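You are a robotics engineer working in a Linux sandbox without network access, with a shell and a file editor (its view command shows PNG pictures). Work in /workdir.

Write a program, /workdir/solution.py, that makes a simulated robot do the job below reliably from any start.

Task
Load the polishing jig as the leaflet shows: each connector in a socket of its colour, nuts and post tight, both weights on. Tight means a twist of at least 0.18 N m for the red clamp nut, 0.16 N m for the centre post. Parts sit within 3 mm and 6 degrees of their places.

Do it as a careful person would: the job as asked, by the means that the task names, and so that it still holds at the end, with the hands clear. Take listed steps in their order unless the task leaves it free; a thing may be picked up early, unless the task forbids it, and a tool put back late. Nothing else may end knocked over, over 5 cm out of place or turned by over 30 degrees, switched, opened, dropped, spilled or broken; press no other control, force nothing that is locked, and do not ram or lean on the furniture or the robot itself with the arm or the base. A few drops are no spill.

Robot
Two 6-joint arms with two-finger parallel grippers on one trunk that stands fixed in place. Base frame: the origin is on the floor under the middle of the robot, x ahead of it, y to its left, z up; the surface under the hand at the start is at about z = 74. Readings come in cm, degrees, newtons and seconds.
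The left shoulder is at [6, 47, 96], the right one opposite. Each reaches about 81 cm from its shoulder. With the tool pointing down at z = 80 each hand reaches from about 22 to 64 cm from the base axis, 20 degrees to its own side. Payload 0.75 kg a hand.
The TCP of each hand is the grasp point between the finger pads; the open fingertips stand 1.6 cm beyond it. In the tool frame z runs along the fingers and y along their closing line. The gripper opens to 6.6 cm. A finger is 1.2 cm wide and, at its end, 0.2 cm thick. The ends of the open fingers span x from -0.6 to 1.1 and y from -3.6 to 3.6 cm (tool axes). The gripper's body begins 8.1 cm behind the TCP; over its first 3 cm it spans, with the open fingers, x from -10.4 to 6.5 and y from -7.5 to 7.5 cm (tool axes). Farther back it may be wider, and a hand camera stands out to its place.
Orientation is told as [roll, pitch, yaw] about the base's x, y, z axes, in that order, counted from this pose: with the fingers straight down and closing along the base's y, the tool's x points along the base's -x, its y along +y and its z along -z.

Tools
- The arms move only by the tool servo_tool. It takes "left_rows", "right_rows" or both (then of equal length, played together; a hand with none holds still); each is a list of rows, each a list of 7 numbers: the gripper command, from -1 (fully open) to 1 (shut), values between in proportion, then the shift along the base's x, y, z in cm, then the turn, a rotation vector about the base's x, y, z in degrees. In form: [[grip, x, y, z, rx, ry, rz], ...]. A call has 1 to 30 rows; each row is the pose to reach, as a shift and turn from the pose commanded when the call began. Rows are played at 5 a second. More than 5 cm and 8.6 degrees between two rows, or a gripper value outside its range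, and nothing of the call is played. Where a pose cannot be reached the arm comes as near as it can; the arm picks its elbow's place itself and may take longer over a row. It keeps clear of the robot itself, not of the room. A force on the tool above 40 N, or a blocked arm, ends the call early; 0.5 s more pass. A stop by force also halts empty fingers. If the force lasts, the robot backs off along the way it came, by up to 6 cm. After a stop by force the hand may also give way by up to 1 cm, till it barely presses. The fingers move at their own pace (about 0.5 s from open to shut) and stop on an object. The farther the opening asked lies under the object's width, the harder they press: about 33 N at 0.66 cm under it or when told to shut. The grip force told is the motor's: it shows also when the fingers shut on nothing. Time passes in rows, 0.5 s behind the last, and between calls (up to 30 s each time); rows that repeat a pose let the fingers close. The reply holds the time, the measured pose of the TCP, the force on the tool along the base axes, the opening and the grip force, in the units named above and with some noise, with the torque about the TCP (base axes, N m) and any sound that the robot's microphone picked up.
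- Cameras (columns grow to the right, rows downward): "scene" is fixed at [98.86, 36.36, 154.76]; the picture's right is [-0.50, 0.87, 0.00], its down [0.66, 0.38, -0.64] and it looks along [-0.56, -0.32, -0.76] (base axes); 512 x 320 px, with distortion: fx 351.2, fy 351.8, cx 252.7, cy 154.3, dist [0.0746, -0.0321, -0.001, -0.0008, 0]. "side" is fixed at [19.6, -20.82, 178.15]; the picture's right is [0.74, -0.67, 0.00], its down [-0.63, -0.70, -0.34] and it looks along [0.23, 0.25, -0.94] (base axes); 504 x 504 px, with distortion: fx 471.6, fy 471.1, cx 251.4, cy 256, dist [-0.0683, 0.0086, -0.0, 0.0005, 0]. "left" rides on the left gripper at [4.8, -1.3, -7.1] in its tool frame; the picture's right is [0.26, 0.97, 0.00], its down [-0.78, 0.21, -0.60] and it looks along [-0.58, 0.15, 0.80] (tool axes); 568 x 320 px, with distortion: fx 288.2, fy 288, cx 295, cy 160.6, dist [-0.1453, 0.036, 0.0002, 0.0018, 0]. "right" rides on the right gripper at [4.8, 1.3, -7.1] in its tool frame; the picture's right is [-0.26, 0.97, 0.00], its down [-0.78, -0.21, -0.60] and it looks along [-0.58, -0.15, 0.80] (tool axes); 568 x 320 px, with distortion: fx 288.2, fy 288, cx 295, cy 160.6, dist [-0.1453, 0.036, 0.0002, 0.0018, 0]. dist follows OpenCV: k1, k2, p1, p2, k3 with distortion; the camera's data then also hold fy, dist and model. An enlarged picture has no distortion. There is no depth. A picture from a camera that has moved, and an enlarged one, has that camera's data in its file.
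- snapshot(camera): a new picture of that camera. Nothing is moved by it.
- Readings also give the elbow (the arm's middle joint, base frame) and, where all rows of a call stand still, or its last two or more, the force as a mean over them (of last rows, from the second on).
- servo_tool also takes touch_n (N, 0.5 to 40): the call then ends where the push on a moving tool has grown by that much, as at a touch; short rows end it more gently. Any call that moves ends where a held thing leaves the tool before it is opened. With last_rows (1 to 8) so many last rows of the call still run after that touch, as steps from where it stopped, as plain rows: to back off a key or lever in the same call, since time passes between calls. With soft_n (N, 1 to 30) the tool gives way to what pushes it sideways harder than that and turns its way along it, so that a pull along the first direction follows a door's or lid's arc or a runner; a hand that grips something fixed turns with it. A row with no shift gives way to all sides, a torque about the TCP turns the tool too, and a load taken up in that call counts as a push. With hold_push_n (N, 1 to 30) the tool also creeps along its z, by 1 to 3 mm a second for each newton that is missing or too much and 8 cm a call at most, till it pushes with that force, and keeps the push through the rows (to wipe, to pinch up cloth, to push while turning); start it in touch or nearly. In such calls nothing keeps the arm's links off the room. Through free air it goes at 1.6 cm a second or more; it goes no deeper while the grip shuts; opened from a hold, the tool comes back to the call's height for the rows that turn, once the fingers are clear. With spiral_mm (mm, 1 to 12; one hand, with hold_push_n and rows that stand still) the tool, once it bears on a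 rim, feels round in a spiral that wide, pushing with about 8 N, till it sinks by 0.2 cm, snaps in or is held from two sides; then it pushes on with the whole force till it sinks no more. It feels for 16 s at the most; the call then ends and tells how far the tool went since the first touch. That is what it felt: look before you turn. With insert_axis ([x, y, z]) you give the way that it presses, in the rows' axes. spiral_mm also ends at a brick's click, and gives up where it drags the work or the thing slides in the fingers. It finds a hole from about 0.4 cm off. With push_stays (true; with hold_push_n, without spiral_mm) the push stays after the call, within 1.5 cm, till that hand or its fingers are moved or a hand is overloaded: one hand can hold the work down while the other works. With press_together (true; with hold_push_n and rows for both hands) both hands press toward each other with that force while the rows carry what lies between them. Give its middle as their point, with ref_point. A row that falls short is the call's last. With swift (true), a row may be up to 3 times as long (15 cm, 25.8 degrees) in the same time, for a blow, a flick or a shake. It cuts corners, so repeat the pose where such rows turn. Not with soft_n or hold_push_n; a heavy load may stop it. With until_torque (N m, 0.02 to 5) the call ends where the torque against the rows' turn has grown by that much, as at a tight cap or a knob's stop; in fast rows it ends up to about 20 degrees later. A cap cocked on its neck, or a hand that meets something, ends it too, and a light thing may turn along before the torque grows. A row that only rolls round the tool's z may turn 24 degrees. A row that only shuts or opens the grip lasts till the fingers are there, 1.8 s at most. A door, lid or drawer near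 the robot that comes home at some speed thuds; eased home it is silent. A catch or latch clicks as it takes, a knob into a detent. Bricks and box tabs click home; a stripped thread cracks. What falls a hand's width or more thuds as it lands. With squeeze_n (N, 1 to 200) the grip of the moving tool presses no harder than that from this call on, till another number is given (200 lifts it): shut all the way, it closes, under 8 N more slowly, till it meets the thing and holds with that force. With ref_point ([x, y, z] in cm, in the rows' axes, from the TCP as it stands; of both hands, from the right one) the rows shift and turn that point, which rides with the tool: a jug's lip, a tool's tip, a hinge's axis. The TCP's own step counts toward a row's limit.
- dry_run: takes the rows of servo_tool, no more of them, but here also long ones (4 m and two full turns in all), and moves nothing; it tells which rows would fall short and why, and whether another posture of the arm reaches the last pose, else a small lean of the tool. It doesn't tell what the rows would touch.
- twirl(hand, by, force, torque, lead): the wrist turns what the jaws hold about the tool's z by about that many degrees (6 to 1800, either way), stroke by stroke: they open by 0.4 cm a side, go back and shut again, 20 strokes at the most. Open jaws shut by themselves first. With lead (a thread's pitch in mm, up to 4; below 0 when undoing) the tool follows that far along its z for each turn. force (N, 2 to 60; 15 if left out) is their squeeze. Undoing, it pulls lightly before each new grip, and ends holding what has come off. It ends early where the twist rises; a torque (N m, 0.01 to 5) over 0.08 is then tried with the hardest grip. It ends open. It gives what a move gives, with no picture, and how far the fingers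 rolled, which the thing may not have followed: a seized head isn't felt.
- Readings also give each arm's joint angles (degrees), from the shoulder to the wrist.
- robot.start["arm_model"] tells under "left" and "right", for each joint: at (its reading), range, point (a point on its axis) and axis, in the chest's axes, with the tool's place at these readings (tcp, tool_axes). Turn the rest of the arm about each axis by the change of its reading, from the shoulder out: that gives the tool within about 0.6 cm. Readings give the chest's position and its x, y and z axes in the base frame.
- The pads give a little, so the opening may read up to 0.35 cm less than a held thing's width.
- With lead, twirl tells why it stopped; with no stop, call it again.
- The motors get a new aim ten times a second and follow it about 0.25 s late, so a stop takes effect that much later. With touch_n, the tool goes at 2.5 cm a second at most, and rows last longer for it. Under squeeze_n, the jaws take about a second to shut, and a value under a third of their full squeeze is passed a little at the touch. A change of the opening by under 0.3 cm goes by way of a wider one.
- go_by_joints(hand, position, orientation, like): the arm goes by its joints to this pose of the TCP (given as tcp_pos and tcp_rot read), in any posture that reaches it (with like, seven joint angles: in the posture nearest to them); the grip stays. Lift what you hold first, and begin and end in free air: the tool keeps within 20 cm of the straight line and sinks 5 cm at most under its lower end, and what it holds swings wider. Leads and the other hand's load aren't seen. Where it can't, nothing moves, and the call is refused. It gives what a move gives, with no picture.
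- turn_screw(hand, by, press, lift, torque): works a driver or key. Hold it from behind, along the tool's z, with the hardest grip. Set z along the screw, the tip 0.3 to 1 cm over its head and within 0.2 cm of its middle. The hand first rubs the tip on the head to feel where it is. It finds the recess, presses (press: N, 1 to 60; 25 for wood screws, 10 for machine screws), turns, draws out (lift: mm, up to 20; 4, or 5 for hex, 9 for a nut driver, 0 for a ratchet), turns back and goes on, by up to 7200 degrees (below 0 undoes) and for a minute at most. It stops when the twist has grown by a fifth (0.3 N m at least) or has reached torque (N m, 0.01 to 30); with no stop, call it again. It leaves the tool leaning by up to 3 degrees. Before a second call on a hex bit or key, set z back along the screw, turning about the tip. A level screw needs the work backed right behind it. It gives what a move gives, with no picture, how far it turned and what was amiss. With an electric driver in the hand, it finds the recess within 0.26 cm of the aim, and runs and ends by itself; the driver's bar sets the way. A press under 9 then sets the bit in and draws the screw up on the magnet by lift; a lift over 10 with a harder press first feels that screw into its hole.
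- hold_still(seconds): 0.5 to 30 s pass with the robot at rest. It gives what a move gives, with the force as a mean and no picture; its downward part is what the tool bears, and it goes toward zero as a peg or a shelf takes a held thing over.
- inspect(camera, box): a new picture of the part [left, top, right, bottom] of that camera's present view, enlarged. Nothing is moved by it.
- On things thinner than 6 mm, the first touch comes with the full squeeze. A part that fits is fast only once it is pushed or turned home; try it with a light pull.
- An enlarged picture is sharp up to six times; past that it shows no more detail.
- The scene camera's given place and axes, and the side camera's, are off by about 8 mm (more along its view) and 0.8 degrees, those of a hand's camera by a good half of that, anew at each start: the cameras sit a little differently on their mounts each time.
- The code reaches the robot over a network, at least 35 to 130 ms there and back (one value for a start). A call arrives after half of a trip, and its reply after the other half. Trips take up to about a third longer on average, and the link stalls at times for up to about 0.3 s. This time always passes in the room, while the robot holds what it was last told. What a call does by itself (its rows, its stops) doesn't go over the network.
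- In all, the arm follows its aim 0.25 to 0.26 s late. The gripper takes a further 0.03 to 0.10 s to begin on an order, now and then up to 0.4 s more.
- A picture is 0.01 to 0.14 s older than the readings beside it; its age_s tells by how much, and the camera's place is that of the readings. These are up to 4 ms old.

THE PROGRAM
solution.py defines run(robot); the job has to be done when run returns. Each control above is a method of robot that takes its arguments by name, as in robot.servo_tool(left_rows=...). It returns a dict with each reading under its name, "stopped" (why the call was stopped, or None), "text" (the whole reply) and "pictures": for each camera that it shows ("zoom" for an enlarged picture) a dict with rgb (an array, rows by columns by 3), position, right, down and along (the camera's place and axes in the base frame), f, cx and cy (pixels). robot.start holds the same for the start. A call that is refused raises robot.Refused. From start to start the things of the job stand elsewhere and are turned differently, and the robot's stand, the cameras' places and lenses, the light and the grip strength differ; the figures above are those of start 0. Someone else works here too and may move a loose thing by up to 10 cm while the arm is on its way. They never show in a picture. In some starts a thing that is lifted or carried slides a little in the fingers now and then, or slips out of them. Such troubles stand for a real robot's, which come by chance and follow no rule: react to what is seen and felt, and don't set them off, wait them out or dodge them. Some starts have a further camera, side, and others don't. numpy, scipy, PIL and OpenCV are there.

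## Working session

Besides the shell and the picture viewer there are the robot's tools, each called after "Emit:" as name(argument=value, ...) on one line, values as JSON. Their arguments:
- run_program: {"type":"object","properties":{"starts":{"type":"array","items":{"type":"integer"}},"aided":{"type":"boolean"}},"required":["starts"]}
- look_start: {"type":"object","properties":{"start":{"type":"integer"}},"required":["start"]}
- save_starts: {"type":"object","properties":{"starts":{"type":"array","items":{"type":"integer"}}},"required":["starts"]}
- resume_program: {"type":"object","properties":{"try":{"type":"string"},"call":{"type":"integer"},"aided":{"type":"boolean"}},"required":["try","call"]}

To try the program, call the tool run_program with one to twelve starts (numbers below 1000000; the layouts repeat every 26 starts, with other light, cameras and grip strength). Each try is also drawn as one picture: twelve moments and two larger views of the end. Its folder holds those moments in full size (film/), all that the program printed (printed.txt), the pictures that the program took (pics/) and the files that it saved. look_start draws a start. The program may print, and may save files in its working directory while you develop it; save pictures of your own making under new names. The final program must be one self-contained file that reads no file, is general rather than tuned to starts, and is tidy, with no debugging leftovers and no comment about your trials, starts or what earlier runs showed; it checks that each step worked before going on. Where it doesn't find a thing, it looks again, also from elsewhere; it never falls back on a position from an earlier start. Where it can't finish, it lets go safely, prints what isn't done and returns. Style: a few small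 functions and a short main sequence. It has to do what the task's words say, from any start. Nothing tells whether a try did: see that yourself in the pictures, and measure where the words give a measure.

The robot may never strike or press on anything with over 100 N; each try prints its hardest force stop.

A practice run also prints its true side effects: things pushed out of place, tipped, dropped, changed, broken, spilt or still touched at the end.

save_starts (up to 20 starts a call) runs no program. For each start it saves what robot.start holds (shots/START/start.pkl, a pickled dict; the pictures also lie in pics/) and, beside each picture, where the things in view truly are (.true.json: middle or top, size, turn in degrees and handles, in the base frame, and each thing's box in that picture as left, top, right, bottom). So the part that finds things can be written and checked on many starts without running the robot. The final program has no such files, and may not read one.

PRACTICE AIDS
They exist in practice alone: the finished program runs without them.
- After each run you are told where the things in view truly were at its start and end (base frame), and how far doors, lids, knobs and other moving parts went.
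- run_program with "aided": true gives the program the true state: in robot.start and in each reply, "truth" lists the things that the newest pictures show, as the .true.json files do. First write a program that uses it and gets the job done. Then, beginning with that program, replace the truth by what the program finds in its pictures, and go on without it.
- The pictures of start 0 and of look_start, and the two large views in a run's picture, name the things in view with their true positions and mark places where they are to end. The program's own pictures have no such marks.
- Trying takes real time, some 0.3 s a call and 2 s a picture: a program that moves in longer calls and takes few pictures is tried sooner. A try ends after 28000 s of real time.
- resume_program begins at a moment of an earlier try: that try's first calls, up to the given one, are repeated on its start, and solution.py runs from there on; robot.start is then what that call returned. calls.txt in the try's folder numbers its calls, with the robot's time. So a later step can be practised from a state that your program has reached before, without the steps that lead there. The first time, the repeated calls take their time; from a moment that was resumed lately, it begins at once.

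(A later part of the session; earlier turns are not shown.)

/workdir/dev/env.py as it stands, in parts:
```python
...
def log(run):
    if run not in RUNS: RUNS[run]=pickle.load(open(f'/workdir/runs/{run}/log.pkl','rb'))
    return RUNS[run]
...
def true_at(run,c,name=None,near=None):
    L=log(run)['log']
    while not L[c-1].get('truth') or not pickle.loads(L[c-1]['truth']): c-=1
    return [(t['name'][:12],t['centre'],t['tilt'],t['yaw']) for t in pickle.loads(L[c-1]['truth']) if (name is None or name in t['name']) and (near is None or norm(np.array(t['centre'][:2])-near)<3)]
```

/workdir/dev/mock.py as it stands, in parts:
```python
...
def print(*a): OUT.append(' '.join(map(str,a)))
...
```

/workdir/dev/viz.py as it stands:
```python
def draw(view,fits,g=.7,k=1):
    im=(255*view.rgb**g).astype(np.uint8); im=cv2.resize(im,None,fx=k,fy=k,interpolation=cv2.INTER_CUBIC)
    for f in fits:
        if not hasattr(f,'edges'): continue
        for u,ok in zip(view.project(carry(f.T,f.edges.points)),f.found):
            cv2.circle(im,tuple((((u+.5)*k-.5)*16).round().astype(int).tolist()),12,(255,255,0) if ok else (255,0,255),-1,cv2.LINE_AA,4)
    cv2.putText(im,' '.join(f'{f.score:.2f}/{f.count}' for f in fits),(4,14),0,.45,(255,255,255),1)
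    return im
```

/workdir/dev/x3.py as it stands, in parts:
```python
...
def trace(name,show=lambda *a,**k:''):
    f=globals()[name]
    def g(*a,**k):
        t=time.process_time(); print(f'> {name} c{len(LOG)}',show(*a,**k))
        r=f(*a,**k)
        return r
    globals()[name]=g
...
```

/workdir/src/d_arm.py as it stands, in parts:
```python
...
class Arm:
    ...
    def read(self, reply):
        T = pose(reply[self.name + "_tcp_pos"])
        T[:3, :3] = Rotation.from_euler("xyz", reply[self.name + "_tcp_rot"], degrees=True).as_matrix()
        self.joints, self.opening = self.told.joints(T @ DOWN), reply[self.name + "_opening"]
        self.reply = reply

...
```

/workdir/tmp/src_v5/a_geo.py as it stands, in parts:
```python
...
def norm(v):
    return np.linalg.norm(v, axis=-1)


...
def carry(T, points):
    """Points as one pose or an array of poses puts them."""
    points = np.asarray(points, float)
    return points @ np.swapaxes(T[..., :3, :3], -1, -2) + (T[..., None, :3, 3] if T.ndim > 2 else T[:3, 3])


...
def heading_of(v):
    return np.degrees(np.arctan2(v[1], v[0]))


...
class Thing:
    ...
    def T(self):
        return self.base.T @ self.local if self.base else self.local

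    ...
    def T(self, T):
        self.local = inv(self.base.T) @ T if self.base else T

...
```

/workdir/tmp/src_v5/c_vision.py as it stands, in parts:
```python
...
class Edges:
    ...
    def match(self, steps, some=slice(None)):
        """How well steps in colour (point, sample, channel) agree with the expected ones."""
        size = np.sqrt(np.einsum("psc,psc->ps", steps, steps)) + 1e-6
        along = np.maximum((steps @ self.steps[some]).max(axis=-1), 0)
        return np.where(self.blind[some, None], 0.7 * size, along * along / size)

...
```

View /workdir/tmp/m.png

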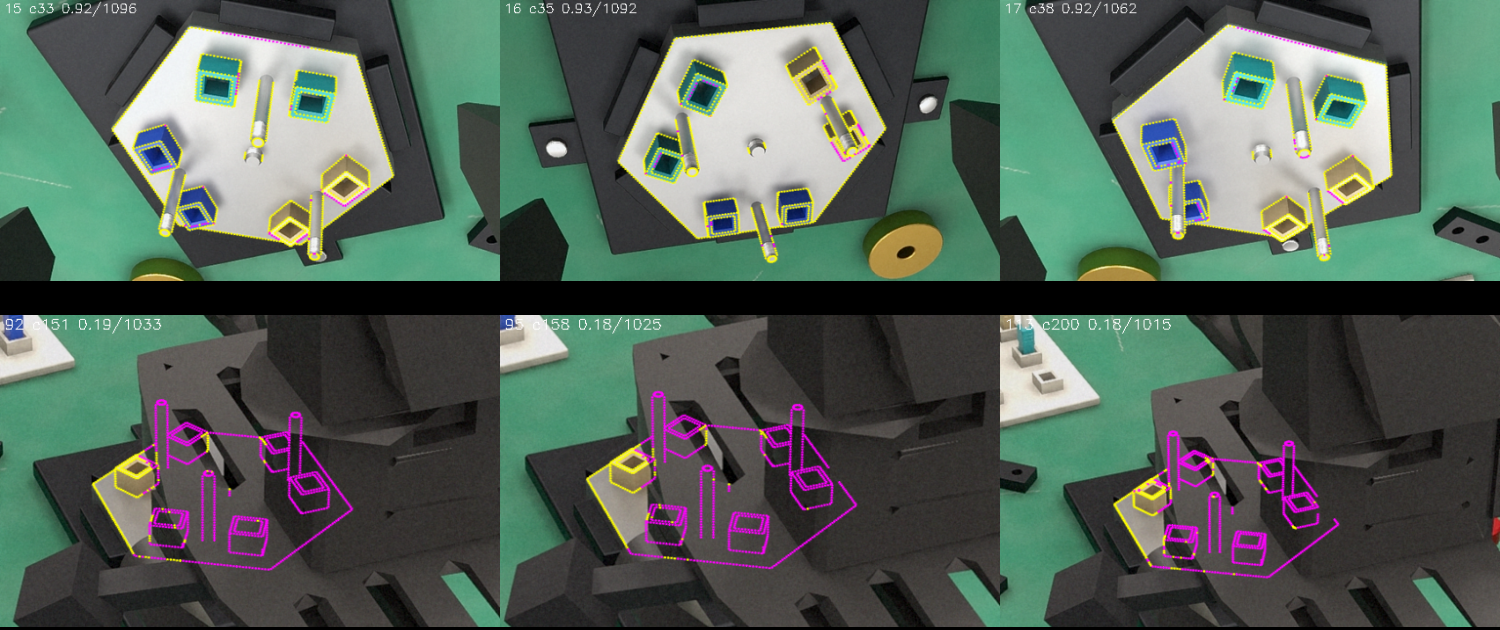

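```bash
cd /workdir; cat > tmp/pk.py <<'E'
exec(open('/workdir/dev/env.py').read())
import re
run=sys.argv[1]; tr=open(f'/workdir/runs/{run}/trace.txt').read().split('\n== ')
for k in map(int,sys.argv[2:]):
    s=tr[k]; print('==',s.split('\n')[0]); kind=s.split()[1]
    end=int(re.findall(r'stands c(\d+) True',s)[-1]); 
    ins=[l for l in s.split('\n') if l.startswith(('> pick','> insert'))]; print(*ins,sep='\n')
    last=None
    for l in s.split('\n'):
        m=re.match(r'\s+#(\d+) c(\d+) (\S+)\* ([\d.]+)/(\d+)',l)
        if m and m[3].startswith(kind): last=(int(m[1]),m[4],m[3])
        if '< peck' in l: pk=l.split('[')[1].split()[:3]
        if '< miss_of' in l or '< gauge' in l:
            c=int(l.split()[2][1:]); p=log(run)['pics'][last[0]]; T=p['fit']; mid=carry(T,(0,0,2.3))
            t=min(true_at(run,c,kind),key=lambda t:norm(np.array(t[1])-mid))
            print(c,'#',*last,'est mid',mid,'axis',T[:2,2]*57.3,'yaw %.0f'%heading_of(T[:,0]),'true',t[1:],'peck',pk,l.split(' ',5)[-1])
E
python3 tmp/pk.py 030_start29 6 2; python3 tmp/pk.py 030_start43 2 5
```

```text
== a teal connector c443 tNone
> pick c443 left teal az180 sl40 [41.76 24.2  74.69] tilt 0
> insert c455 a teal connector az-76
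474 # 233 0.78 teal* est mid [56.61 -1.16 79.89] axis [0.3  0.09] yaw 150 true ([55.7, -2.3, 79.9], 1, -30.0) peck ['-0.05', '-0.09', '0.33'] [0.09 1.41]
486 # 239 0.77 teal* est mid [56.6  -1.01 79.56] axis [ 0.37 -0.58] yaw 150 true ([55.7, -2.2, 79.6], 0, -30.0) peck ['-0.07', '0.07', '0.03'] [0.12 1.08]
503 # 245 0.75 teal* est mid [56.66 -1.02 79.43] axis [ 0.96 -0.65] yaw 150 true ([55.7, -2.2, 79.4], 1, -30.0) peck ['-0.03', '0.09', '-0.12'] [0.1  0.95]
516 # 251 0.83 teal* est mid [56.53 -1.   79.55] axis [ 0.72 -0.57] yaw 150 true ([55.6, -2.1, 79.5], 1, -30.0) peck ['-0.1', '0.03', '-0.02'] [0.19 1.07]
529 # 257 0.76 teal* est mid [56.6  -1.06 79.44] axis [ 0.3  -0.16] yaw 150 true ([55.7, -2.2, 79.4], 1, -30.0) peck ['-0.07', '0.1', '-0.12'] [0.08 0.96]
540 # 263 0.79 teal* est mid [56.73 -1.03 79.44] axis [ 0.46 -0.35] yaw 149 true ([55.8, -2.2, 79.4], 0, -31.0) peck ['0.05', '-0.01', '-0.12'] [0.09 0.96]
556 # 269 0.74 teal* est mid [56.63 -1.16 79.73] axis [-0.23 -0.18] yaw 150 true ([55.7, -2.3, 79.7], 0, -30.0) peck ['0.1', '-0.04', '0.19'] [0.06 1.25]
575 # 275 0.83 teal* est mid [56.75 -1.21 79.46] axis [ 1.34 -1.5 ] yaw 150 true ([55.8, -2.4, 79.4], 2, -30.0) peck ['0.01', '-0.07', '-0.1'] [0.07 0.98]
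590 # 281 0.83 teal* est mid [56.61 -0.85 79.56] axis [ 0.38 -0.62] yaw 151 true ([55.7, -2.0, 79.5], 0, -30.0) peck ['0.01', '0.1', '-0.05'] [0.27 1.08]
602 # 287 0.81 teal* est mid [56.59 -1.22 79.51] axis [ 0.12 -0.58] yaw 151 true ([55.7, -2.4, 79.5], 0, -30.0) peck ['0.01', '0.02', '-0.05'] [0.12 1.03]
614 # 293 0.78 teal* est mid [56.72 -1.01 79.47] axis [ 0.63 -0.42] yaw 149 true ([55.8, -2.2, 79.5], 1, -31.0) peck ['-0.1', '0.03', '-0.12'] [0.1  0.98]
632 # 299 0.80 teal* est mid [56.53 -1.07 79.51] axis [ 0.73 -0.76] yaw 150 true ([55.6, -2.2, 79.5], 0, -30.0) peck ['0.01', '-0.', '-0.05'] [0.16 1.03]
644 # 305 0.74 teal* est mid [56.66 -1.06 79.19] axis [ 0.15 -0.64] yaw 150 true ([55.7, -2.2, 79.2], 0, -29.0) peck ['-0.12', '0.26', '-0.35'] [0.06 0.71]
654 # 308 0.84 teal* est mid [56.64 -1.1  78.51] axis [-0.14  0.22] yaw 151 true ([55.7, -2.3, 78.5], 0, -30.0) peck ['-0.12', '0.26', '-0.35'] 0.02
== a blue connector c180 tNone
> pick c180 left blue az255 sl40 [47.21 18.27 74.58] tilt 0
> insert c193 a blue connector az-1
213 # 119 0.91 blue* est mid [60.53  5.16 79.47] axis [-0.14 -0.55] yaw 92 true ([59.7, 4.0, 79.5], 1, -88.0) peck ['-0.09', '0.09', '-0.12'] [0.12 0.99]
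226 # 125 0.89 blue* est mid [60.57  5.16 79.49] axis [ 0.32 -1.22] yaw 92 true ([59.8, 4.0, 79.5], 1, -88.0) peck ['-0.06', '0.1', '-0.07'] [0.14 1.01]
238 # 131 0.90 blue* est mid [60.55  5.15 79.47] axis [ 0.26 -0.86] yaw 92 true ([59.7, 4.0, 79.4], 1, -88.0) peck ['-0.04', '0.1', '-0.09'] [0.12 0.99]
251 # 137 0.91 blue* est mid [60.56  5.16 79.48] axis [ 0.86 -0.68] yaw 91 true ([59.8, 4.0, 79.5], 1, -89.0) peck ['-0.04', '0.06', '-0.07'] [0.13 1.  ]
262 # 143 0.85 blue* est mid [60.68  5.02 79.46] axis [ 0.24 -0.45] yaw 91 true ([59.9, 3.8, 79.4], 0, -90.0) peck ['0.08', '0.02', '-0.11'] [0.07 0.98]
278 # 149 0.89 blue* est mid [60.54  5.16 79.49] axis [ 0.61 -0.95] yaw 92 true ([59.7, 4.0, 79.5], 1, -89.0) peck ['-0.18', '0.03', '-0.08'] [0.15 1.02]
292 # 155 0.86 blue* est mid [60.58  5.11 79.1 ] axis [-0.18 -1.06] yaw 92 true ([59.8, 3.9, 79.1], 1, -89.0) peck ['0.04', '0.03', '-0.45'] [0.06 0.63]
302 # 158 0.81 blue* est mid [60.66  5.08 78.51] axis [-0.24 -0.13] yaw 91 true ([59.8, 3.9, 78.5], 0, -90.0) peck ['0.04', '0.03', '-0.45'] 0.05
== a blue connector c234 tNone
> pick c235 left blue az225 sl45 [54.77 13.88 74.61] tilt 0
> insert c246 a blue connector az-52
265 # 153 0.86 blue* est mid [58.28 -3.14 79.6 ] axis [-0.44  0.27] yaw 89 true ([59.8, -1.2, 79.5], 2, -89.0) peck ['-0.02', '0.', '-0.01'] [0.08 1.13]
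281 # 159 0.61 blue* est mid [58.34 -3.14 79.67] axis [ 4.98 -4.93] yaw 90 true ([59.8, -1.2, 79.7], 2, -89.0) peck ['-0.05', '0.03', '0.2'] [0.34 1.22]
296 # 165 0.75 blue* est mid [58.37 -3.16 79.86] axis [0.01 0.13] yaw 89 true ([59.9, -1.2, 79.7], 2, -90.0) peck ['0.01', '-0.01', '0.28'] [0.03 1.39]
309 # 171 0.87 blue* est mid [58.33 -3.17 79.51] axis [ 1.06 -0.62] yaw 89 true ([59.8, -1.2, 79.4], 3, -89.0) peck ['-0.02', '-0.02', '-0.02'] [0.1  1.04]
322 # 177 0.77 blue* est mid [58.37 -3.17 79.55] axis [ 1.07 -0.98] yaw 89 true ([59.8, -4.9, 78.5], 0, 89.0) peck ['0.03', '0.03', '-0.04'] [0.07 1.08]
338 # 183 0.71 blue* est mid [58.33 -3.04 79.52] axis [ 1.83 -0.57] yaw 89 true ([59.9, -1.1, 79.4], 3, -89.0) peck ['-0.08', '0.', '-0.08'] [0.21 1.05]
354 # 189 0.87 blue* est mid [58.37 -3.16 79.56] axis [ 0.46 -0.48] yaw 88 true ([59.9, -1.2, 79.5], 3, -89.0) peck ['0.11', '0.08', '0.03'] [0.05 1.09]
371 # 195 0.78 blue* est mid [58.42 -3.19 79.61] axis [-0.3  -0.27] yaw 91 true ([59.8, -4.9, 78.5], 0, 89.0) peck ['0.01', '0.03', '0.04'] [0.06 1.14]
384 # 201 0.69 blue* est mid [58.28 -2.95 79.62] axis [ 1.85 -1.02] yaw 91 true ([59.8, -1.0, 79.5], 3, -89.0) peck ['-0.06', '0.08', '0.04'] [0.32 1.15]
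398 # 207 0.75 blue* est mid [58.21 -3.2  79.67] axis [ 0.87 -0.99] yaw 89 true ([59.8, -1.3, 79.5], 3, -89.0) peck ['-0.04', '0.03', '0.04'] [0.19 1.2 ]
417 # 213 0.89 blue* est mid [58.31 -3.09 79.24] axis [ 0.31 -0.71] yaw 88 true ([59.8, -4.9, 78.5], 0, 89.0) peck ['-0.17', '0.03', '-0.31'] [0.15 0.77]
427 # 216 0.98 blue* est mid [58.43 -3.21 78.49] axis [-0.73  0.55] yaw 88 true ([59.9, -4.9, 78.5], 0, 89.0) peck ['-0.17', '0.03', '-0.31'] 0.04
== a teal connector c507 tNone
> pick c507 left teal az330 sl40 [51.85 21.43 74.59] tilt 0
> insert c518 a teal connector az54
533 # 258 0.79 teal* est mid [50.94 -7.13 79.5 ] axis [ 0.47 -0.74] yaw -31 true ([52.4, -5.2, 79.5], 1, 149.0) peck ['0.', '0.08', '-0.1'] [0.1 1. ]
549 # 264 0.85 teal* est mid [50.89 -7.22 79.49] axis [ 0.34 -0.57] yaw -34 true ([52.4, -5.3, 79.5], 1, 148.0) peck ['-0.05', '-0.03', '-0.11'] [0.06 0.99]
565 # 270 0.74 teal* est mid [50.91 -7.14 79.63] axis [ 2.07 -3.2 ] yaw -33 true ([52.4, -5.3, 79.6], 1, 150.0) peck ['-0.01', '-0.01', '0.02'] [0.22 1.14]
580 # 276 0.77 teal* est mid [50.94 -7.23 79.86] axis [-0.12  0.09] yaw -33 true ([52.5, -5.3, 79.8], 1, 149.0) peck ['0.08', '-0.09', '0.23'] [0.04 1.36]
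597 # 282 0.81 teal* est mid [50.81 -7.21 79.56] axis [ 1.09 -0.85] yaw -31 true ([52.3, -5.3, 79.6], 1, 149.0) peck ['-0.13', '0.02', '-0.06'] [0.17 1.06]
614 # 288 0.82 teal* est mid [50.91 -7.   79.58] axis [0.33 0.11] yaw -32 true ([52.4, -5.1, 79.5], 1, 150.0) peck ['-0.05', '0.03', '-0.09'] [0.2  1.08]
627 # 294 0.81 teal* est mid [50.82 -7.11 79.58] axis [ 1.16 -1.94] yaw -33 true ([52.3, -5.2, 79.6], 1, 149.0) peck ['0.04', '0.05', '-0.04'] [0.23 1.08]
643 # 300 0.85 teal* est mid [50.98 -7.23 79.55] axis [ 0.89 -1.  ] yaw -33 true ([52.5, -5.3, 79.5], 1, 149.0) peck ['-0.07', '0.02', '-0.05'] [0.01 1.05]
661 # 306 0.86 teal* est mid [50.93 -7.02 79.56] axis [ 0.29 -0.27] yaw -32 true ([52.4, -5.1, 79.6], 1, 149.0) peck ['0.04', '0.06', '-0.05'] [0.19 1.06]
673 # 312 0.88 teal* est mid [50.88 -7.3  79.42] axis [ 0.35 -0.39] yaw -33 true ([52.4, -5.4, 79.4], 0, 149.0) peck ['0.02', '-0.02', '-0.17'] [0.11 0.92]
687 # 315 0.95 teal* est mid [51.   -7.26 78.48] axis [-0.36  0.61] yaw -32 true ([52.5, -5.4, 78.5], 0, 150.0) peck ['0.02', '-0.02', '-0.17'] 0.01
```

```bash
cd /workdir; python3 tmp/pk.py 030_start18 4; python3 tmp/pk.py 030_start24 3
```

```text
== a beige connector c481 tNone
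> pick c481 left beige az285 sl20 [54.01 17.94 74.61] tilt 0
> insert c493 a beige connector az4
> pick c881 left beige az90 sl25 [36.38 21.09 74.01] tilt 1
> insert c891 a beige connector az-134
507 # 243 0.80 beige* est mid [47.15 -0.91 79.49] axis [ 0.62 -0.24] yaw 30 true ([47.4, -0.6, 79.4], 1, -151.0) peck ['-0.04', '0.05', '-0.08'] [0.08 1.01]
519 # 249 0.84 beige* est mid [47.21 -0.98 79.43] axis [ 0.47 -0.72] yaw 31 true ([47.5, -0.6, 79.4], 0, -151.0) peck ['0.04', '0.04', '-0.11'] [0.04 0.96]
532 # 255 0.81 beige* est mid [47.14 -0.92 79.47] axis [ 0.09 -0.32] yaw 29 true ([47.4, -0.6, 79.4], 0, -151.0) peck ['-0.02', '0.07', '-0.1'] [0.07 1.  ]
542 # 261 0.80 beige* est mid [47.07 -0.91 79.5 ] axis [ 0.5 -0.4] yaw 30 true ([47.4, -0.6, 79.5], 0, -150.0) peck ['-0.05', '0.', '-0.05'] [0.13 1.02]
553 # 267 0.80 beige* est mid [47.17 -1.11 79.47] axis [ 1.22 -1.3 ] yaw 30 true ([47.5, -0.8, 79.4], 1, -150.0) peck ['-0.01', '-0.08', '-0.1'] [0.09 1.  ]
566 # 273 0.79 beige* est mid [47.21 -0.96 79.46] axis [ 0.6  -0.48] yaw 31 true ([47.5, -0.6, 79.4], 0, -151.0) peck ['-0.01', '-0.04', '-0.13'] [0.04 0.98]
580 # 279 0.80 beige* est mid [47.1  -1.01 79.48] axis [-0.25 -0.22] yaw 30 true ([47.4, -0.7, 79.4], 0, -150.0) peck ['0.06', '-0.01', '-0.11'] [0.06 1.  ]
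597 # 285 0.82 beige* est mid [47.16 -0.9  79.51] axis [ 0.13 -0.69] yaw 29 true ([47.5, -0.6, 79.5], 1, -150.0) peck ['-0.11', '0.19', '-0.05'] [0.1  1.03]
606 # 291 0.82 beige* est mid [47.15 -0.8  79.58] axis [0.33 0.02] yaw 30 true ([47.4, -0.5, 79.5], 0, -150.0) peck ['0.03', '0.04', '-0.03'] [0.17 1.1 ]
619 # 297 0.85 beige* est mid [47.08 -1.18 79.56] axis [ 0.91 -0.75] yaw 30 true ([47.4, -0.8, 79.5], 1, -150.0) peck ['-0.03', '-0.05', '0.02'] [0.2  1.09]
628 # 303 0.81 beige* est mid [47.41 -0.83 79.63] axis [ 0.71 -1.05] yaw 29 true ([47.7, -0.5, 79.6], 1, -150.0) peck ['0.17', '0.07', '0.05'] [0.29 1.16]
638 # 309 0.81 beige* est mid [46.99 -0.96 79.53] axis [ 0.73 -0.48] yaw 30 true ([47.3, -0.6, 79.5], 1, -150.0) peck ['-0.', '-0.03', '0.'] [0.19 1.05]
649 # 315 0.80 beige* est mid [47.24 -1.08 79.48] axis [ 0.9  -0.91] yaw 30 true ([47.5, -0.8, 79.4], 1, -150.0) peck ['0.01', '0.05', '-0.09'] [0.09 1.01]
658 # 321 0.81 beige* est mid [47.24 -0.72 79.65] axis [ 0.77 -0.75] yaw 29 true ([47.5, -0.4, 79.6], 1, -151.0) peck ['0.05', '0.05', '0.06'] [0.29 1.17]
671 # 327 0.81 beige* est mid [47.04 -0.97 79.48] axis [ 0.24 -0.48] yaw 30 true ([47.3, -0.6, 79.5], 0, -151.0) peck ['0.08', '0.13', '-0.07'] [0.12 1.01]
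683 # 333 0.83 beige* est mid [47.3  -0.85 79.57] axis [ 0.61 -0.73] yaw 30 true ([47.6, -0.5, 79.5], 1, -151.0) peck ['-0.06', '0.16', '0.01'] [0.19 1.09]
693 # 339 0.82 beige* est mid [47.   -0.86 79.66] axis [ 0.94 -1.52] yaw 29 true ([47.3, -0.5, 79.6], 2, -151.0) peck ['-0.02', '-0.09', '0.05'] [0.26 1.18]
909 # 440 0.81 beige* est mid [47.13 -1.   79.11] axis [ 1.12 -1.32] yaw -151 true ([47.4, -0.7, 79.1], 1, 29.0) peck ['-0.03', '0.03', '-0.43'] [0.06 0.62]
918 # 443 0.89 beige* est mid [47.14 -1.03 78.5 ] axis [0.08 0.1 ] yaw -152 true ([47.5, -0.7, 78.5], 0, 30.0) peck ['-0.03', '0.03', '-0.43'] -0.0
== a beige connector c264 tNone
> pick c264 left beige az270 sl30 [58.53 25.35 74.65] tilt 0
> insert c276 a beige connector az-26
296 # 143 0.84 beige* est mid [55.84  1.18 79.46] axis [ 0.14 -0.33] yaw 30 true ([55.7, 1.4, 79.5], 1, -151.0) peck ['-0.05', '0.09', '-0.07'] [0.12 1.03]
314 # 149 0.84 beige* est mid [55.81  1.14 79.42] axis [ 0.03 -0.41] yaw 29 true ([55.6, 1.3, 79.4], 1, -150.0) peck ['-0.09', '0.12', '-0.09'] [0.1  0.99]
330 # 155 0.85 beige* est mid [55.91  1.17 79.42] axis [ 0.47 -0.13] yaw 28 true ([55.7, 1.3, 79.4], 1, -151.0) peck ['-0.01', '0.13', '-0.11'] [0.09 0.98]
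343 # 161 0.74 beige* est mid [55.8   1.14 79.55] axis [ 0.32 -1.79] yaw 28 true ([55.6, 1.3, 79.6], 0, -151.0) peck ['-0.04', '0.03', '0.02'] [0.16 1.11]
354 # 167 0.88 beige* est mid [55.87  1.01 79.39] axis [ 1.41 -2.05] yaw 29 true ([55.7, 1.2, 79.4], 2, -150.0) peck ['-0.05', '0.06', '-0.06'] [0.07 0.96]
366 # 173 0.86 beige* est mid [56.01  1.04 79.43] axis [ 0.74 -0.02] yaw 29 true ([55.9, 1.2, 79.4], 1, -150.0) peck ['0.05', '-0.07', '-0.1'] [0.11 1.  ]
378 # 179 0.86 beige* est mid [55.57  1.07 79.57] axis [ 1.84 -0.9 ] yaw 27 true ([55.4, 1.3, 79.6], 1, -152.0) peck ['-0.19', '0.05', '0.05'] [0.39 1.13]
393 # 185 0.81 beige* est mid [55.86  1.12 79.42] axis [-0.05 -1.14] yaw 28 true ([55.7, 1.3, 79.4], 0, -151.0) peck ['-0.12', '0.14', '-0.12'] [0.08 0.98]
405 # 191 0.86 beige* est mid [55.92  1.12 79.4 ] axis [ 0.53 -0.36] yaw 29 true ([55.8, 1.3, 79.4], 1, -151.0) peck ['0.05', '-0.06', '-0.12'] [0.06 0.96]
417 # 197 0.86 beige* est mid [55.9   1.01 79.39] axis [ 2.05 -2.9 ] yaw 29 true ([55.7, 1.2, 79.4], 3, -150.0) peck ['0.07', '0.07', '-0.1'] [0.08 0.95]
430 # 203 0.88 beige* est mid [55.98  1.07 79.4 ] axis [ 0.5  -0.41] yaw 28 true ([55.8, 1.3, 79.4], 1, -152.0) peck ['-0.09', '-0.03', '-0.12'] [0.08 0.97]
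446 # 209 0.82 beige* est mid [55.65  1.18 79.6 ] axis [-0.34  0.93] yaw 28 true ([55.5, 1.4, 79.6], 0, -152.0) peck ['-0.07', '0.08', '0.04'] [0.23 1.16]
462 # 215 0.86 beige* est mid [56.09  0.83 79.58] axis [-0.63  0.09] yaw 30 true ([55.9, 1.1, 79.6], 1, -151.0) peck ['0.19', '-0.11', '0.02'] [0.35 1.14]
475 # 221 0.87 beige* est mid [55.92  1.17 79.42] axis [0.7  0.55] yaw 28 true ([55.8, 1.4, 79.4], 1, -151.0) peck ['-0.03', '-0.05', '-0.1'] [0.06 0.98]
488 # 227 0.88 beige* est mid [55.63  1.01 79.58] axis [0.64 0.27] yaw 29 true ([55.5, 1.2, 79.6], 1, -150.0) peck ['-0.09', '0.07', '0.04'] [0.29 1.14]
506 # 233 0.86 beige* est mid [55.92  1.09 79.37] axis [ 0.5  -0.52] yaw 29 true ([55.8, 1.3, 79.4], 0, -150.0) peck ['-0.16', '0.1', '-0.14'] [0.03 0.93]
517 # 236 0.89 beige* est mid [55.86  1.02 78.47] axis [ 0.07 -0.25] yaw 30 true ([55.7, 1.2, 78.5], 0, -150.0) peck ['-0.16', '0.1', '-0.14'] 0.01
```

```bash
cd /workdir; awk '/^== the nut at the teal/,/^> screw/' runs/030_start24/trace.txt | cut -c1-170 | grep -v THINGS | head -50;  awk '/^== the nut at the teal/,/^> screw/' runs/030_start49/trace.txt | cut -c1-170 | grep -v THINGS| head -50
```

```text
== the nut at the teal connectors c1414 tNone
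  < clearing_leg c1414 None
  < next_leg c1414 cpu 126
> pick c1415 right nut az195 sl145 [ 41.73 -41.32  76.91] tilt 179
    #474 c1418 nut* 0.94/163 [ 0.34 -0.65 -0.    0.64  0.12 -0.01]
    #475 c1420 nut* 0.95/126 [ 0.03 -0.01  0.   -0.23  0.45  0.01]
    #476 c1430 nut* 0.94/98 [-0.01 -0.03  0.   -1.02 -0.14 -0.02]
> set_down c1430 [34.35  6.26 75.88] tilt 103
    #477 c1433 nut* 0.95/98 [-0.02  0.    0.01 -0.08 -0.01 -0.18]
    #478 c1446 nut* 0.43/175 [-0.45 -0.31 -0.01 -0.17  0.28 -4.3 ]
  < clearing_leg c1446 None
  < next_leg c1446 cpu 132
> pick c1448 left nut az195 sl90 [33.82  5.85 75.87] tilt 103
    #479 c1451 nut* 0.41/227 [-0.18 -0.27  0.01 -0.11  0.26  4.03]
    #480 c1453 nut* 0.30/289 [ 0.07 -0.03  0.    0.08 -0.08  1.2 ]
Trouble with the nut at the teal connectors: the part is not where it was.
> recover c1453 
> survey c1458 []
> survey c1458 []
> survey c1458 ['nut']
  #481 overview left [ 25.03  20.08 105.96]
    #482 c1462 nut* 0.20/283 [ 0.2  -0.06  0.08 -0.    0.01 -0.  ]
    #483 c1462 nut* 0.20/215 [ 0.04  0.85 -0.04  0.01  0.    0.  ]
    #484 c1462 nut* 0.82/227 [ 0.6   0.39  0.01 -0.83  0.56  3.01]
    #485 c1462 nut* 0.15/269 [-0.2   0.95 -0.06 -0.01 -0.    2.69]
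    #486 c1462 nut* 0.22/258 [-0.19  0.84  0.06 -0.01 -0.01 -2.02]
    #487 c1462 nut* 0.23/272 [-0.13 -0.79  0.09  0.01 -0.02 -3.92]
    #488 c1462 nut* 0.14/247 [ 0.19  0.39  0.02 -0.02  0.    5.3 ]
    #489 c1462 nut* 0.14/273 [ 0.21  0.46  0.01  0.    0.01 10.35]
  < clearing_leg c1463 None
  < next_leg c1463 cpu 136
> pick c1463 left nut az0 sl45 [33.74  5.62 74.79] tilt 76
    #490 c1466 nut* 0.92/252 [-0.11 -0.02 -0.2  -0.08  0.08  0.06]
    #491 c1468 nut* 0.93/251 [ 0.02  0.05 -0.   -0.03  0.04  0.29]
    #492 c1472 nut* 0.76/235 [-0.03  0.01  0.07 -0.35  0.18 -0.3 ]
> insert c1472 the nut at the teal connectors az-150
    #493 c1475 jig* 0.91/532 [-0.05 -0.    0.02  0.04  0.09 -0.05]
    #494 c1477 jig* 0.95/287 [ 0.06  0.01  0.02 -0.04 -0.08 -0.02]
    #495 c1478 nut* 0.86/269 [ 0.   -0.    0.   -0.14 -0.34  0.07]
    #496 c1479 jig* 0.90/683 [-0.   -0.01 -0.03  0.06 -0.02  0.07]
    #497 c1479 nut** 0.82/433 [-0.09  0.04  0.06 -0.3  -0.61  0.19]
  < peck c1491 [-0.02  0.   -0.08  0.08  0.21 -0.27]
    #498 c1492 nut* 0.86/266 [ 0.07 -0.02 -0.04  0.19 -0.07 -0.18]
    #499 c1493 jig* 0.89/637 [-0.01 -0.   -0.01  0.12 -0.07  0.07]
    #500 c1493 nut** 0.72/427 [-0.05  0.02  0.05 -0.45 -0.83  0.14]
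  < miss_of c1493 [0.01 0.54]
  orbit c1494 to -73 [-0.1  -0.11  0.07] 2.43
    #501 c1495 nut* 0.89/270 [ 0.01 -0.06 -0.06  0.71  0.67 -0.09]
    #502 c1496 jig* 0.86/629 [-0.    0.01 -0.01  0.08 -0.05  0.08]
    #503 c1496 nut** 0.70/475 [-0.04  0.09  0.08 -1.18 -0.49  0.26]
== the nut at the teal connectors c960 tNone
  < clearing_leg c960 None
  < next_leg c960 cpu 100
> pick c962 right nut az180 sl140 [55.34 -9.49 77.93] tilt 162
    #329 c965 nut* 0.78/140 [ 0.52 -1.3  -0.64  0.98  0.39  0.4 ]
  < clearing_leg c965 None
  < next_leg c965 cpu 110
> pick c965 right nut az165 sl150 [ 55.86 -10.79  77.29] tilt 163
    #330 c968 nut* 0.85/124 [ 0.01 -0.11 -0.06  0.11  0.08  0.46]
    #331 c970 nut* 0.92/106 [-0.04  0.05 -0.   -0.16 -0.07 -0.41]
    #332 c976 nut* 0.93/104 [-0.08 -0.04 -0.04  0.69 -2.11  0.59]
> set_down c976 [36.5   5.02 75.88] tilt 103
    #333 c979 nut* 0.90/102 [-0.01  0.   -0.    0.02 -0.04 -0.19]
    #334 c989 nut* 0.59/137 [-0.21 -0.72  0.25 -6.03 -0.39 -4.29]
  < clearing_leg c989 None
  < next_leg c989 cpu 118
> pick c991 left nut az165 sl90 [36.38  4.24 76.12] tilt 109
    #335 c994 nut* 0.36/280 [ 0.19 -0.07 -0.09  0.08  0.05  6.85]
Trouble with the nut at the teal connectors: the part is not where it was.
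> recover c994 
> survey c1000 []
> survey c1000 []
> survey c1000 ['nut']
  #336 overview left [ 25.07  19.96 106.02]
    #337 c1005 nut* 0.14/290 [-0.46  0.22 -0.02  0.01 -0.01 -0.  ]
    #338 c1005 nut* 0.15/222 [-0.2  -0.15 -0.05 -0.01 -0.02 -0.  ]
    #339 c1005 nut* 0.74/276 [ -0.56   0.59  -0.25  -0.25  -0.01 -13.51]
    #340 c1005 nut* 0.18/271 [ 0.05  0.38 -0.02  0.    0.01 11.32]
    #341 c1005 nut* 0.16/271 [-0.49  0.02  0.01  0.01 -0.02 -5.07]
    #342 c1005 nut* 0.28/293 [-0.06 -0.2  -0.1  12.82  4.73  5.65]
    #343 c1005 nut* 0.18/283 [-0.45  0.48  0.03  0.01  0.01 -8.85]
    #344 c1005 nut* 0.18/273 [ 0.68  0.3  -0.1   0.   -0.   11.35]
  < clearing_leg c1007 None
  < next_leg c1007 cpu 122
> pick c1007 left nut az0 sl40 [36.63  4.17 74.76] tilt 75
    #345 c1011 nut* 0.87/252 [-0.17 -0.08 -0.2  -0.86 -0.04  0.07]
    #346 c1013 nut* 0.87/251 [ 0.03 -0.04 -0.01 -0.18 -0.01  0.14]
    #347 c1019 nut* 0.77/229 [-0.02 -0.02  0.13 -0.41 -0.12 -0.09]
> insert c1019 the nut at the teal connectors az-89
    #348 c1022 jig* 0.89/509 [ 0.01 -0.02 -0.01  0.02 -0.15 -0.1 ]
    #349 c1024 jig* 0.94/296 [ 0.01 -0.01 -0.02 -0.   -0.01 -0.05]
    #350 c1025 nut* 0.79/262 [-0.   -0.   -0.01 -0.14 -0.16 -0.  ]
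    #351 c1026 jig* 0.91/722 [-0.    0.02  0.01 -0.1   0.09  0.16]
    #352 c1026 nut** 0.86/324 [-0.09  0.    0.04 -0.08 -0.35  0.19]
  < peck c1038 [-0.02  0.02 -0.05  0.2   0.06  0.06]
    #353 c1039 nut* 0.87/260 [ 0.04  0.   -0.03  0.06  0.14 -0.11]
    #354 c1040 jig* 0.90/696 [-0.02  0.02  0.03  0.01  0.02 -0.01]
    #355 c1040 nut** 0.86/326 [-0.03 -0.    0.01 -0.09  0.03  0.05]
  < miss_of c1040 [0.01 0.53]
  orbit c1041 to -59 [ 0.06 -0.23  0.06] 2.45
```

```bash
cd /workdir; awk '/^== the nut at the teal/,/^== centre/' runs/030_start43/trace.txt | cut -c1-170 | grep -v "THINGS\|orbit\|stroke" | head -110
```

```text
== the nut at the teal connectors c1355 tNone
  < clearing_leg c1355 None
  < next_leg c1355 cpu 140
> pick c1357 right nut az30 sl155 [ 52.22 -24.03  78.14] tilt 155
    #463 c1360 nut* 0.52/108 [ 0.41  0.79 -0.62  0.6   7.66  0.54]
  < clearing_leg c1360 None
  < next_leg c1360 cpu 152
> haul c1360 right nut az15 sl10 [ 53.05 -23.22  75.72] 2.9
    #464 c1363 nut* 0.84/110 [-0.24 -0.1  -0.26 -0.3  -5.24 -0.25]
    #465 c1365 nut* 0.67/163 [-0.01  0.01 -0.01 -0.1  -0.05 -0.46]
> recover c1372 
> survey c1378 []
> survey c1378 []
> survey c1378 ['nut']
  #466 overview left [ 24.99  20.1  105.91]
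  #467 overview left [ 39.98  10.08 105.94]
  #468 overview left [ 30.05  44.97 106.01]
    #469 c1388 nut* 0.30/300 [-0.07  1.1  -0.11 -4.82 -0.13 -0.02]
    #470 c1388 nut* 0.90/283 [-0.02  0.47 -0.18 -0.35  0.03 -0.02]
    #471 c1388 nut* 0.34/207 [ -0.29  -0.46   0.18   0.11   0.01 -10.31]
    #472 c1388 nut* 0.14/280 [ 0.32 -0.03 -0.    0.01 -0.01 13.85]
    #473 c1388 nut* 0.25/277 [-0.49 -0.22 -0.05  0.02 -0.01  2.1 ]
    #474 c1388 nut* 0.28/278 [-0.09 -0.44  0.01  0.02  0.01  7.25]
    #475 c1388 nut* 0.19/264 [ 0.01  0.21  0.02  0.   -0.   -5.66]
    #476 c1388 nut* 0.19/284 [-0.34 -0.33  0.1   0.02 -0.01 -3.14]
  < clearing_leg c1390 None
  < next_leg c1390 cpu 164
> pick c1390 left nut az0 sl150 [30.69 -6.63 76.91] tilt 180
    #477 c1394 nut* 0.78/161 [-0.08 -0.36 -0.1   0.06  0.26 -0.04]
    #478 c1396 nut* 0.96/121 [ 0.03 -0.08  0.    0.07  0.02 -0.  ]
    #479 c1402 nut* 1.00/86 [ 0.01 -0.03 -0.01 -0.4   0.39  0.16]
> set_down c1402 [30.5   2.48 75.88] tilt 103
    #480 c1406 nut* 0.98/85 [ 0.01 -0.02  0.04  1.24  0.07 -0.13]
    #481 c1418 nut* 0.70/132 [ 0.27  0.73  0.42  8.71  0.42 -5.28]
  < clearing_leg c1418 None
  < next_leg c1418 cpu 170
> pick c1421 right nut az180 sl-60 [30.66  3.35 76.28] tilt 112
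    #482 c1425 nut* 0.49/241 [  0.04   0.34  -0.84 -20.75   1.54   1.01]
  < clearing_leg c1425 None
  < next_leg c1425 cpu 171
> pick c1425 right nut az0 sl50 [30.7   3.7  75.44] tilt 91
    #483 c1430 nut* 0.92/254 [ -0.26  -0.07  -0.79 -14.72   0.81   2.67]
  < clearing_leg c1430 None
  < next_leg c1430 cpu 172
> pick c1430 right nut az0 sl35 [30.45  3.63 74.65] tilt 76
    #484 c1433 nut* 0.87/254 [ 0.02  0.07 -0.04  0.1  -0.02  0.21]
    #485 c1435 nut* 0.89/252 [ 0.   -0.05 -0.    0.   -0.01 -0.28]
    #486 c1439 nut* 0.81/212 [-0.02 -0.04  0.02  0.25 -0.08  0.05]
> insert c1439 the nut at the teal connectors az88
    #487 c1443 jig* 0.89/489 [-0.11 -0.11 -0.19 -0.25  0.24 -0.13]
    #488 c1445 jig* 0.88/389 [ 0.1   0.06  0.18  0.15 -0.1  -0.09]
    #489 c1446 nut* 0.92/231 [-0.03 -0.02  0.02  0.24 -0.34 -0.02]
    #490 c1447 jig* 0.89/667 [ 0.12  0.1   0.17  0.06 -0.24  0.07]
    #491 c1447 nut** 0.54/436 [-0.16 -0.11  0.02 -1.12  1.24 -0.15]
  < peck c1461 [ 0.06  0.04  0.12  0.09 -0.01  0.18]
    #492 c1462 nut* 0.91/253 [ 0.06  0.03 -0.01 -0.01 -0.05  0.15]
    #493 c1463 jig* 0.91/707 [-0.04  0.07  0.06  0.07 -0.04  0.09]
    #494 c1463 nut** 0.60/455 [-0.1  -0.07  0.05 -0.11  0.16 -0.12]
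  < miss_of c1463 [0.02 0.75]
    #495 c1465 nut* 0.89/255 [ 0.1  -0.02 -0.05 -0.27 -0.02  0.12]
    #496 c1466 jig* 0.91/705 [-0.01  0.01  0.04  0.1   0.01 -0.05]
    #497 c1466 nut** 0.70/385 [-0.13  0.02  0.04  0.11  0.55 -0.12]
  < miss_of c1466 [0.05 0.74]
    #498 c1469 jig* 0.92/252 [ 0.08  0.03  0.18  0.26 -0.11 -0.15]
    #499 c1470 jig* 0.88/705 [-0.08 -0.01 -0.16 -0.12  0.13  0.21]
    #500 c1471 nut** 0.92/592 [ 0.01  0.01 -0.09  0.12  0.02 -0.  ]
  < gauge c1471 0.51
  < stands c1471 True
  < widest_arc c1471 ('right', np.int64(45), np.int64(105), np.int64(-15))
> screw c1471 
    #501 c1475 jig* 0.85/518 [ 0.01  0.09  0.12  0.   -0.22  0.17]
    #502 c1477 jig* 0.88/347 [ 0.04  0.05 -0.01 -0.01 -0.04  0.07]
    #503 c1479 jig* 0.89/448 [ 0.02  0.01  0.05  0.12 -0.02  0.05]
    #504 c1480 jig* 0.86/692 [-0.12 -0.06 -0.11 -0.18  0.21 -0.27]
    #505 c1481 nut** 0.86/591 [-0.   -0.    0.01  0.3   0.38  0.  ]
  < gauge c1481 0.52
    #506 c1508 jig* 0.87/396 [-0.12 -0.04 -0.1  -0.07  0.08  1.1 ]
    #507 c1509 jig* 0.88/640 [ 0.13 -0.03  0.04 -0.05 -0.03 -0.14]
    #508 c1510 nut** 0.71/591 [ 0.04  0.08  0.08  0.18 -0.37 -0.  ]
  < gauge c1510 0.46
Trouble with the nut at the teal connectors: the fingers missed it.
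> recover c1541 
> survey c1547 []
> survey c1547 []
> survey c1547 []
    #509 c1548 jig* 0.71/49 [-0.16 -0.01 -0.06 -0.02 -0.15  0.29]
    #510 c1549 jig* 0.91/661 [ 0.09 -0.06 -0.03  0.06  0.02  0.18]
    #511 c1550 nut** 0.90/299 [ 0.01 -0.   -0.07  0.01  0.18  0.  ]
  < gauge c1550 0.29
  < stands c1550 True
  < widest_arc c1550 ('right', np.int64(35), np.int64(90), np.int64(-15))
> screw c1550 
    #512 c1554 jig* 0.88/453 [ 0.13 -0.05  0.01 -0.11 -0.05 -0.04]
    #513 c1556 jig* 0.95/347 [-0.02  0.04  0.01 -0.01 -0.02  0.04]
    #514 c1558 jig* 0.89/447 [ 0.01 -0.01  0.02  0.04  0.07  0.  ]
    #515 c1559 jig* 0.89/699 [-0.15  0.08 -0.02  0.01 -0.05  0.01]
    #516 c1560 nut** 0.87/590 [ 0.01 -0.    0.    0.19  0.19  0.  ]
  < gauge c1560 0.29
    #517 c1591 jig* 0.88/456 [-0.04  0.04  0.03  0.05 -0.04 -0.01]
    #518 c1592 jig* 0.89/675 [ 0.04 -0.01 -0.   -0.02  0.05 -0.33]
    #519 c1593 nut** 0.85/589 [ 0.03 -0.04 -0.03  0.2   0.16  0.  ]
  < gauge c1593 0.11
    #520 c1633 jig* 0.87/451 [-0.02 -0.04 -0.01 -0.    0.03 -1.19]
    #521 c1634 jig* 0.88/708 [ 0.    0.   -0.01  0.03 -0.    0.27]
    #522 c1635 nut** 0.86/562 [ 0.01 -0.02  0.02  0.13  0.26  0.  ]
  < gauge c1635 0.02
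    #523 c1654 jig* 0.93/392 [-0.02 -0.01 -0.06 -0.08 -0.04 -0.07]
    #524 c1655 jig* 0.89/695 [ 0.06 -0.04  0.01  0.02  0.01  0.05]
    #525 c1656 nut** 0.87/589 [ 0.01 -0.01  0.05  0.13  0.21  0.  ]
  < gauge c1656 0.04
```

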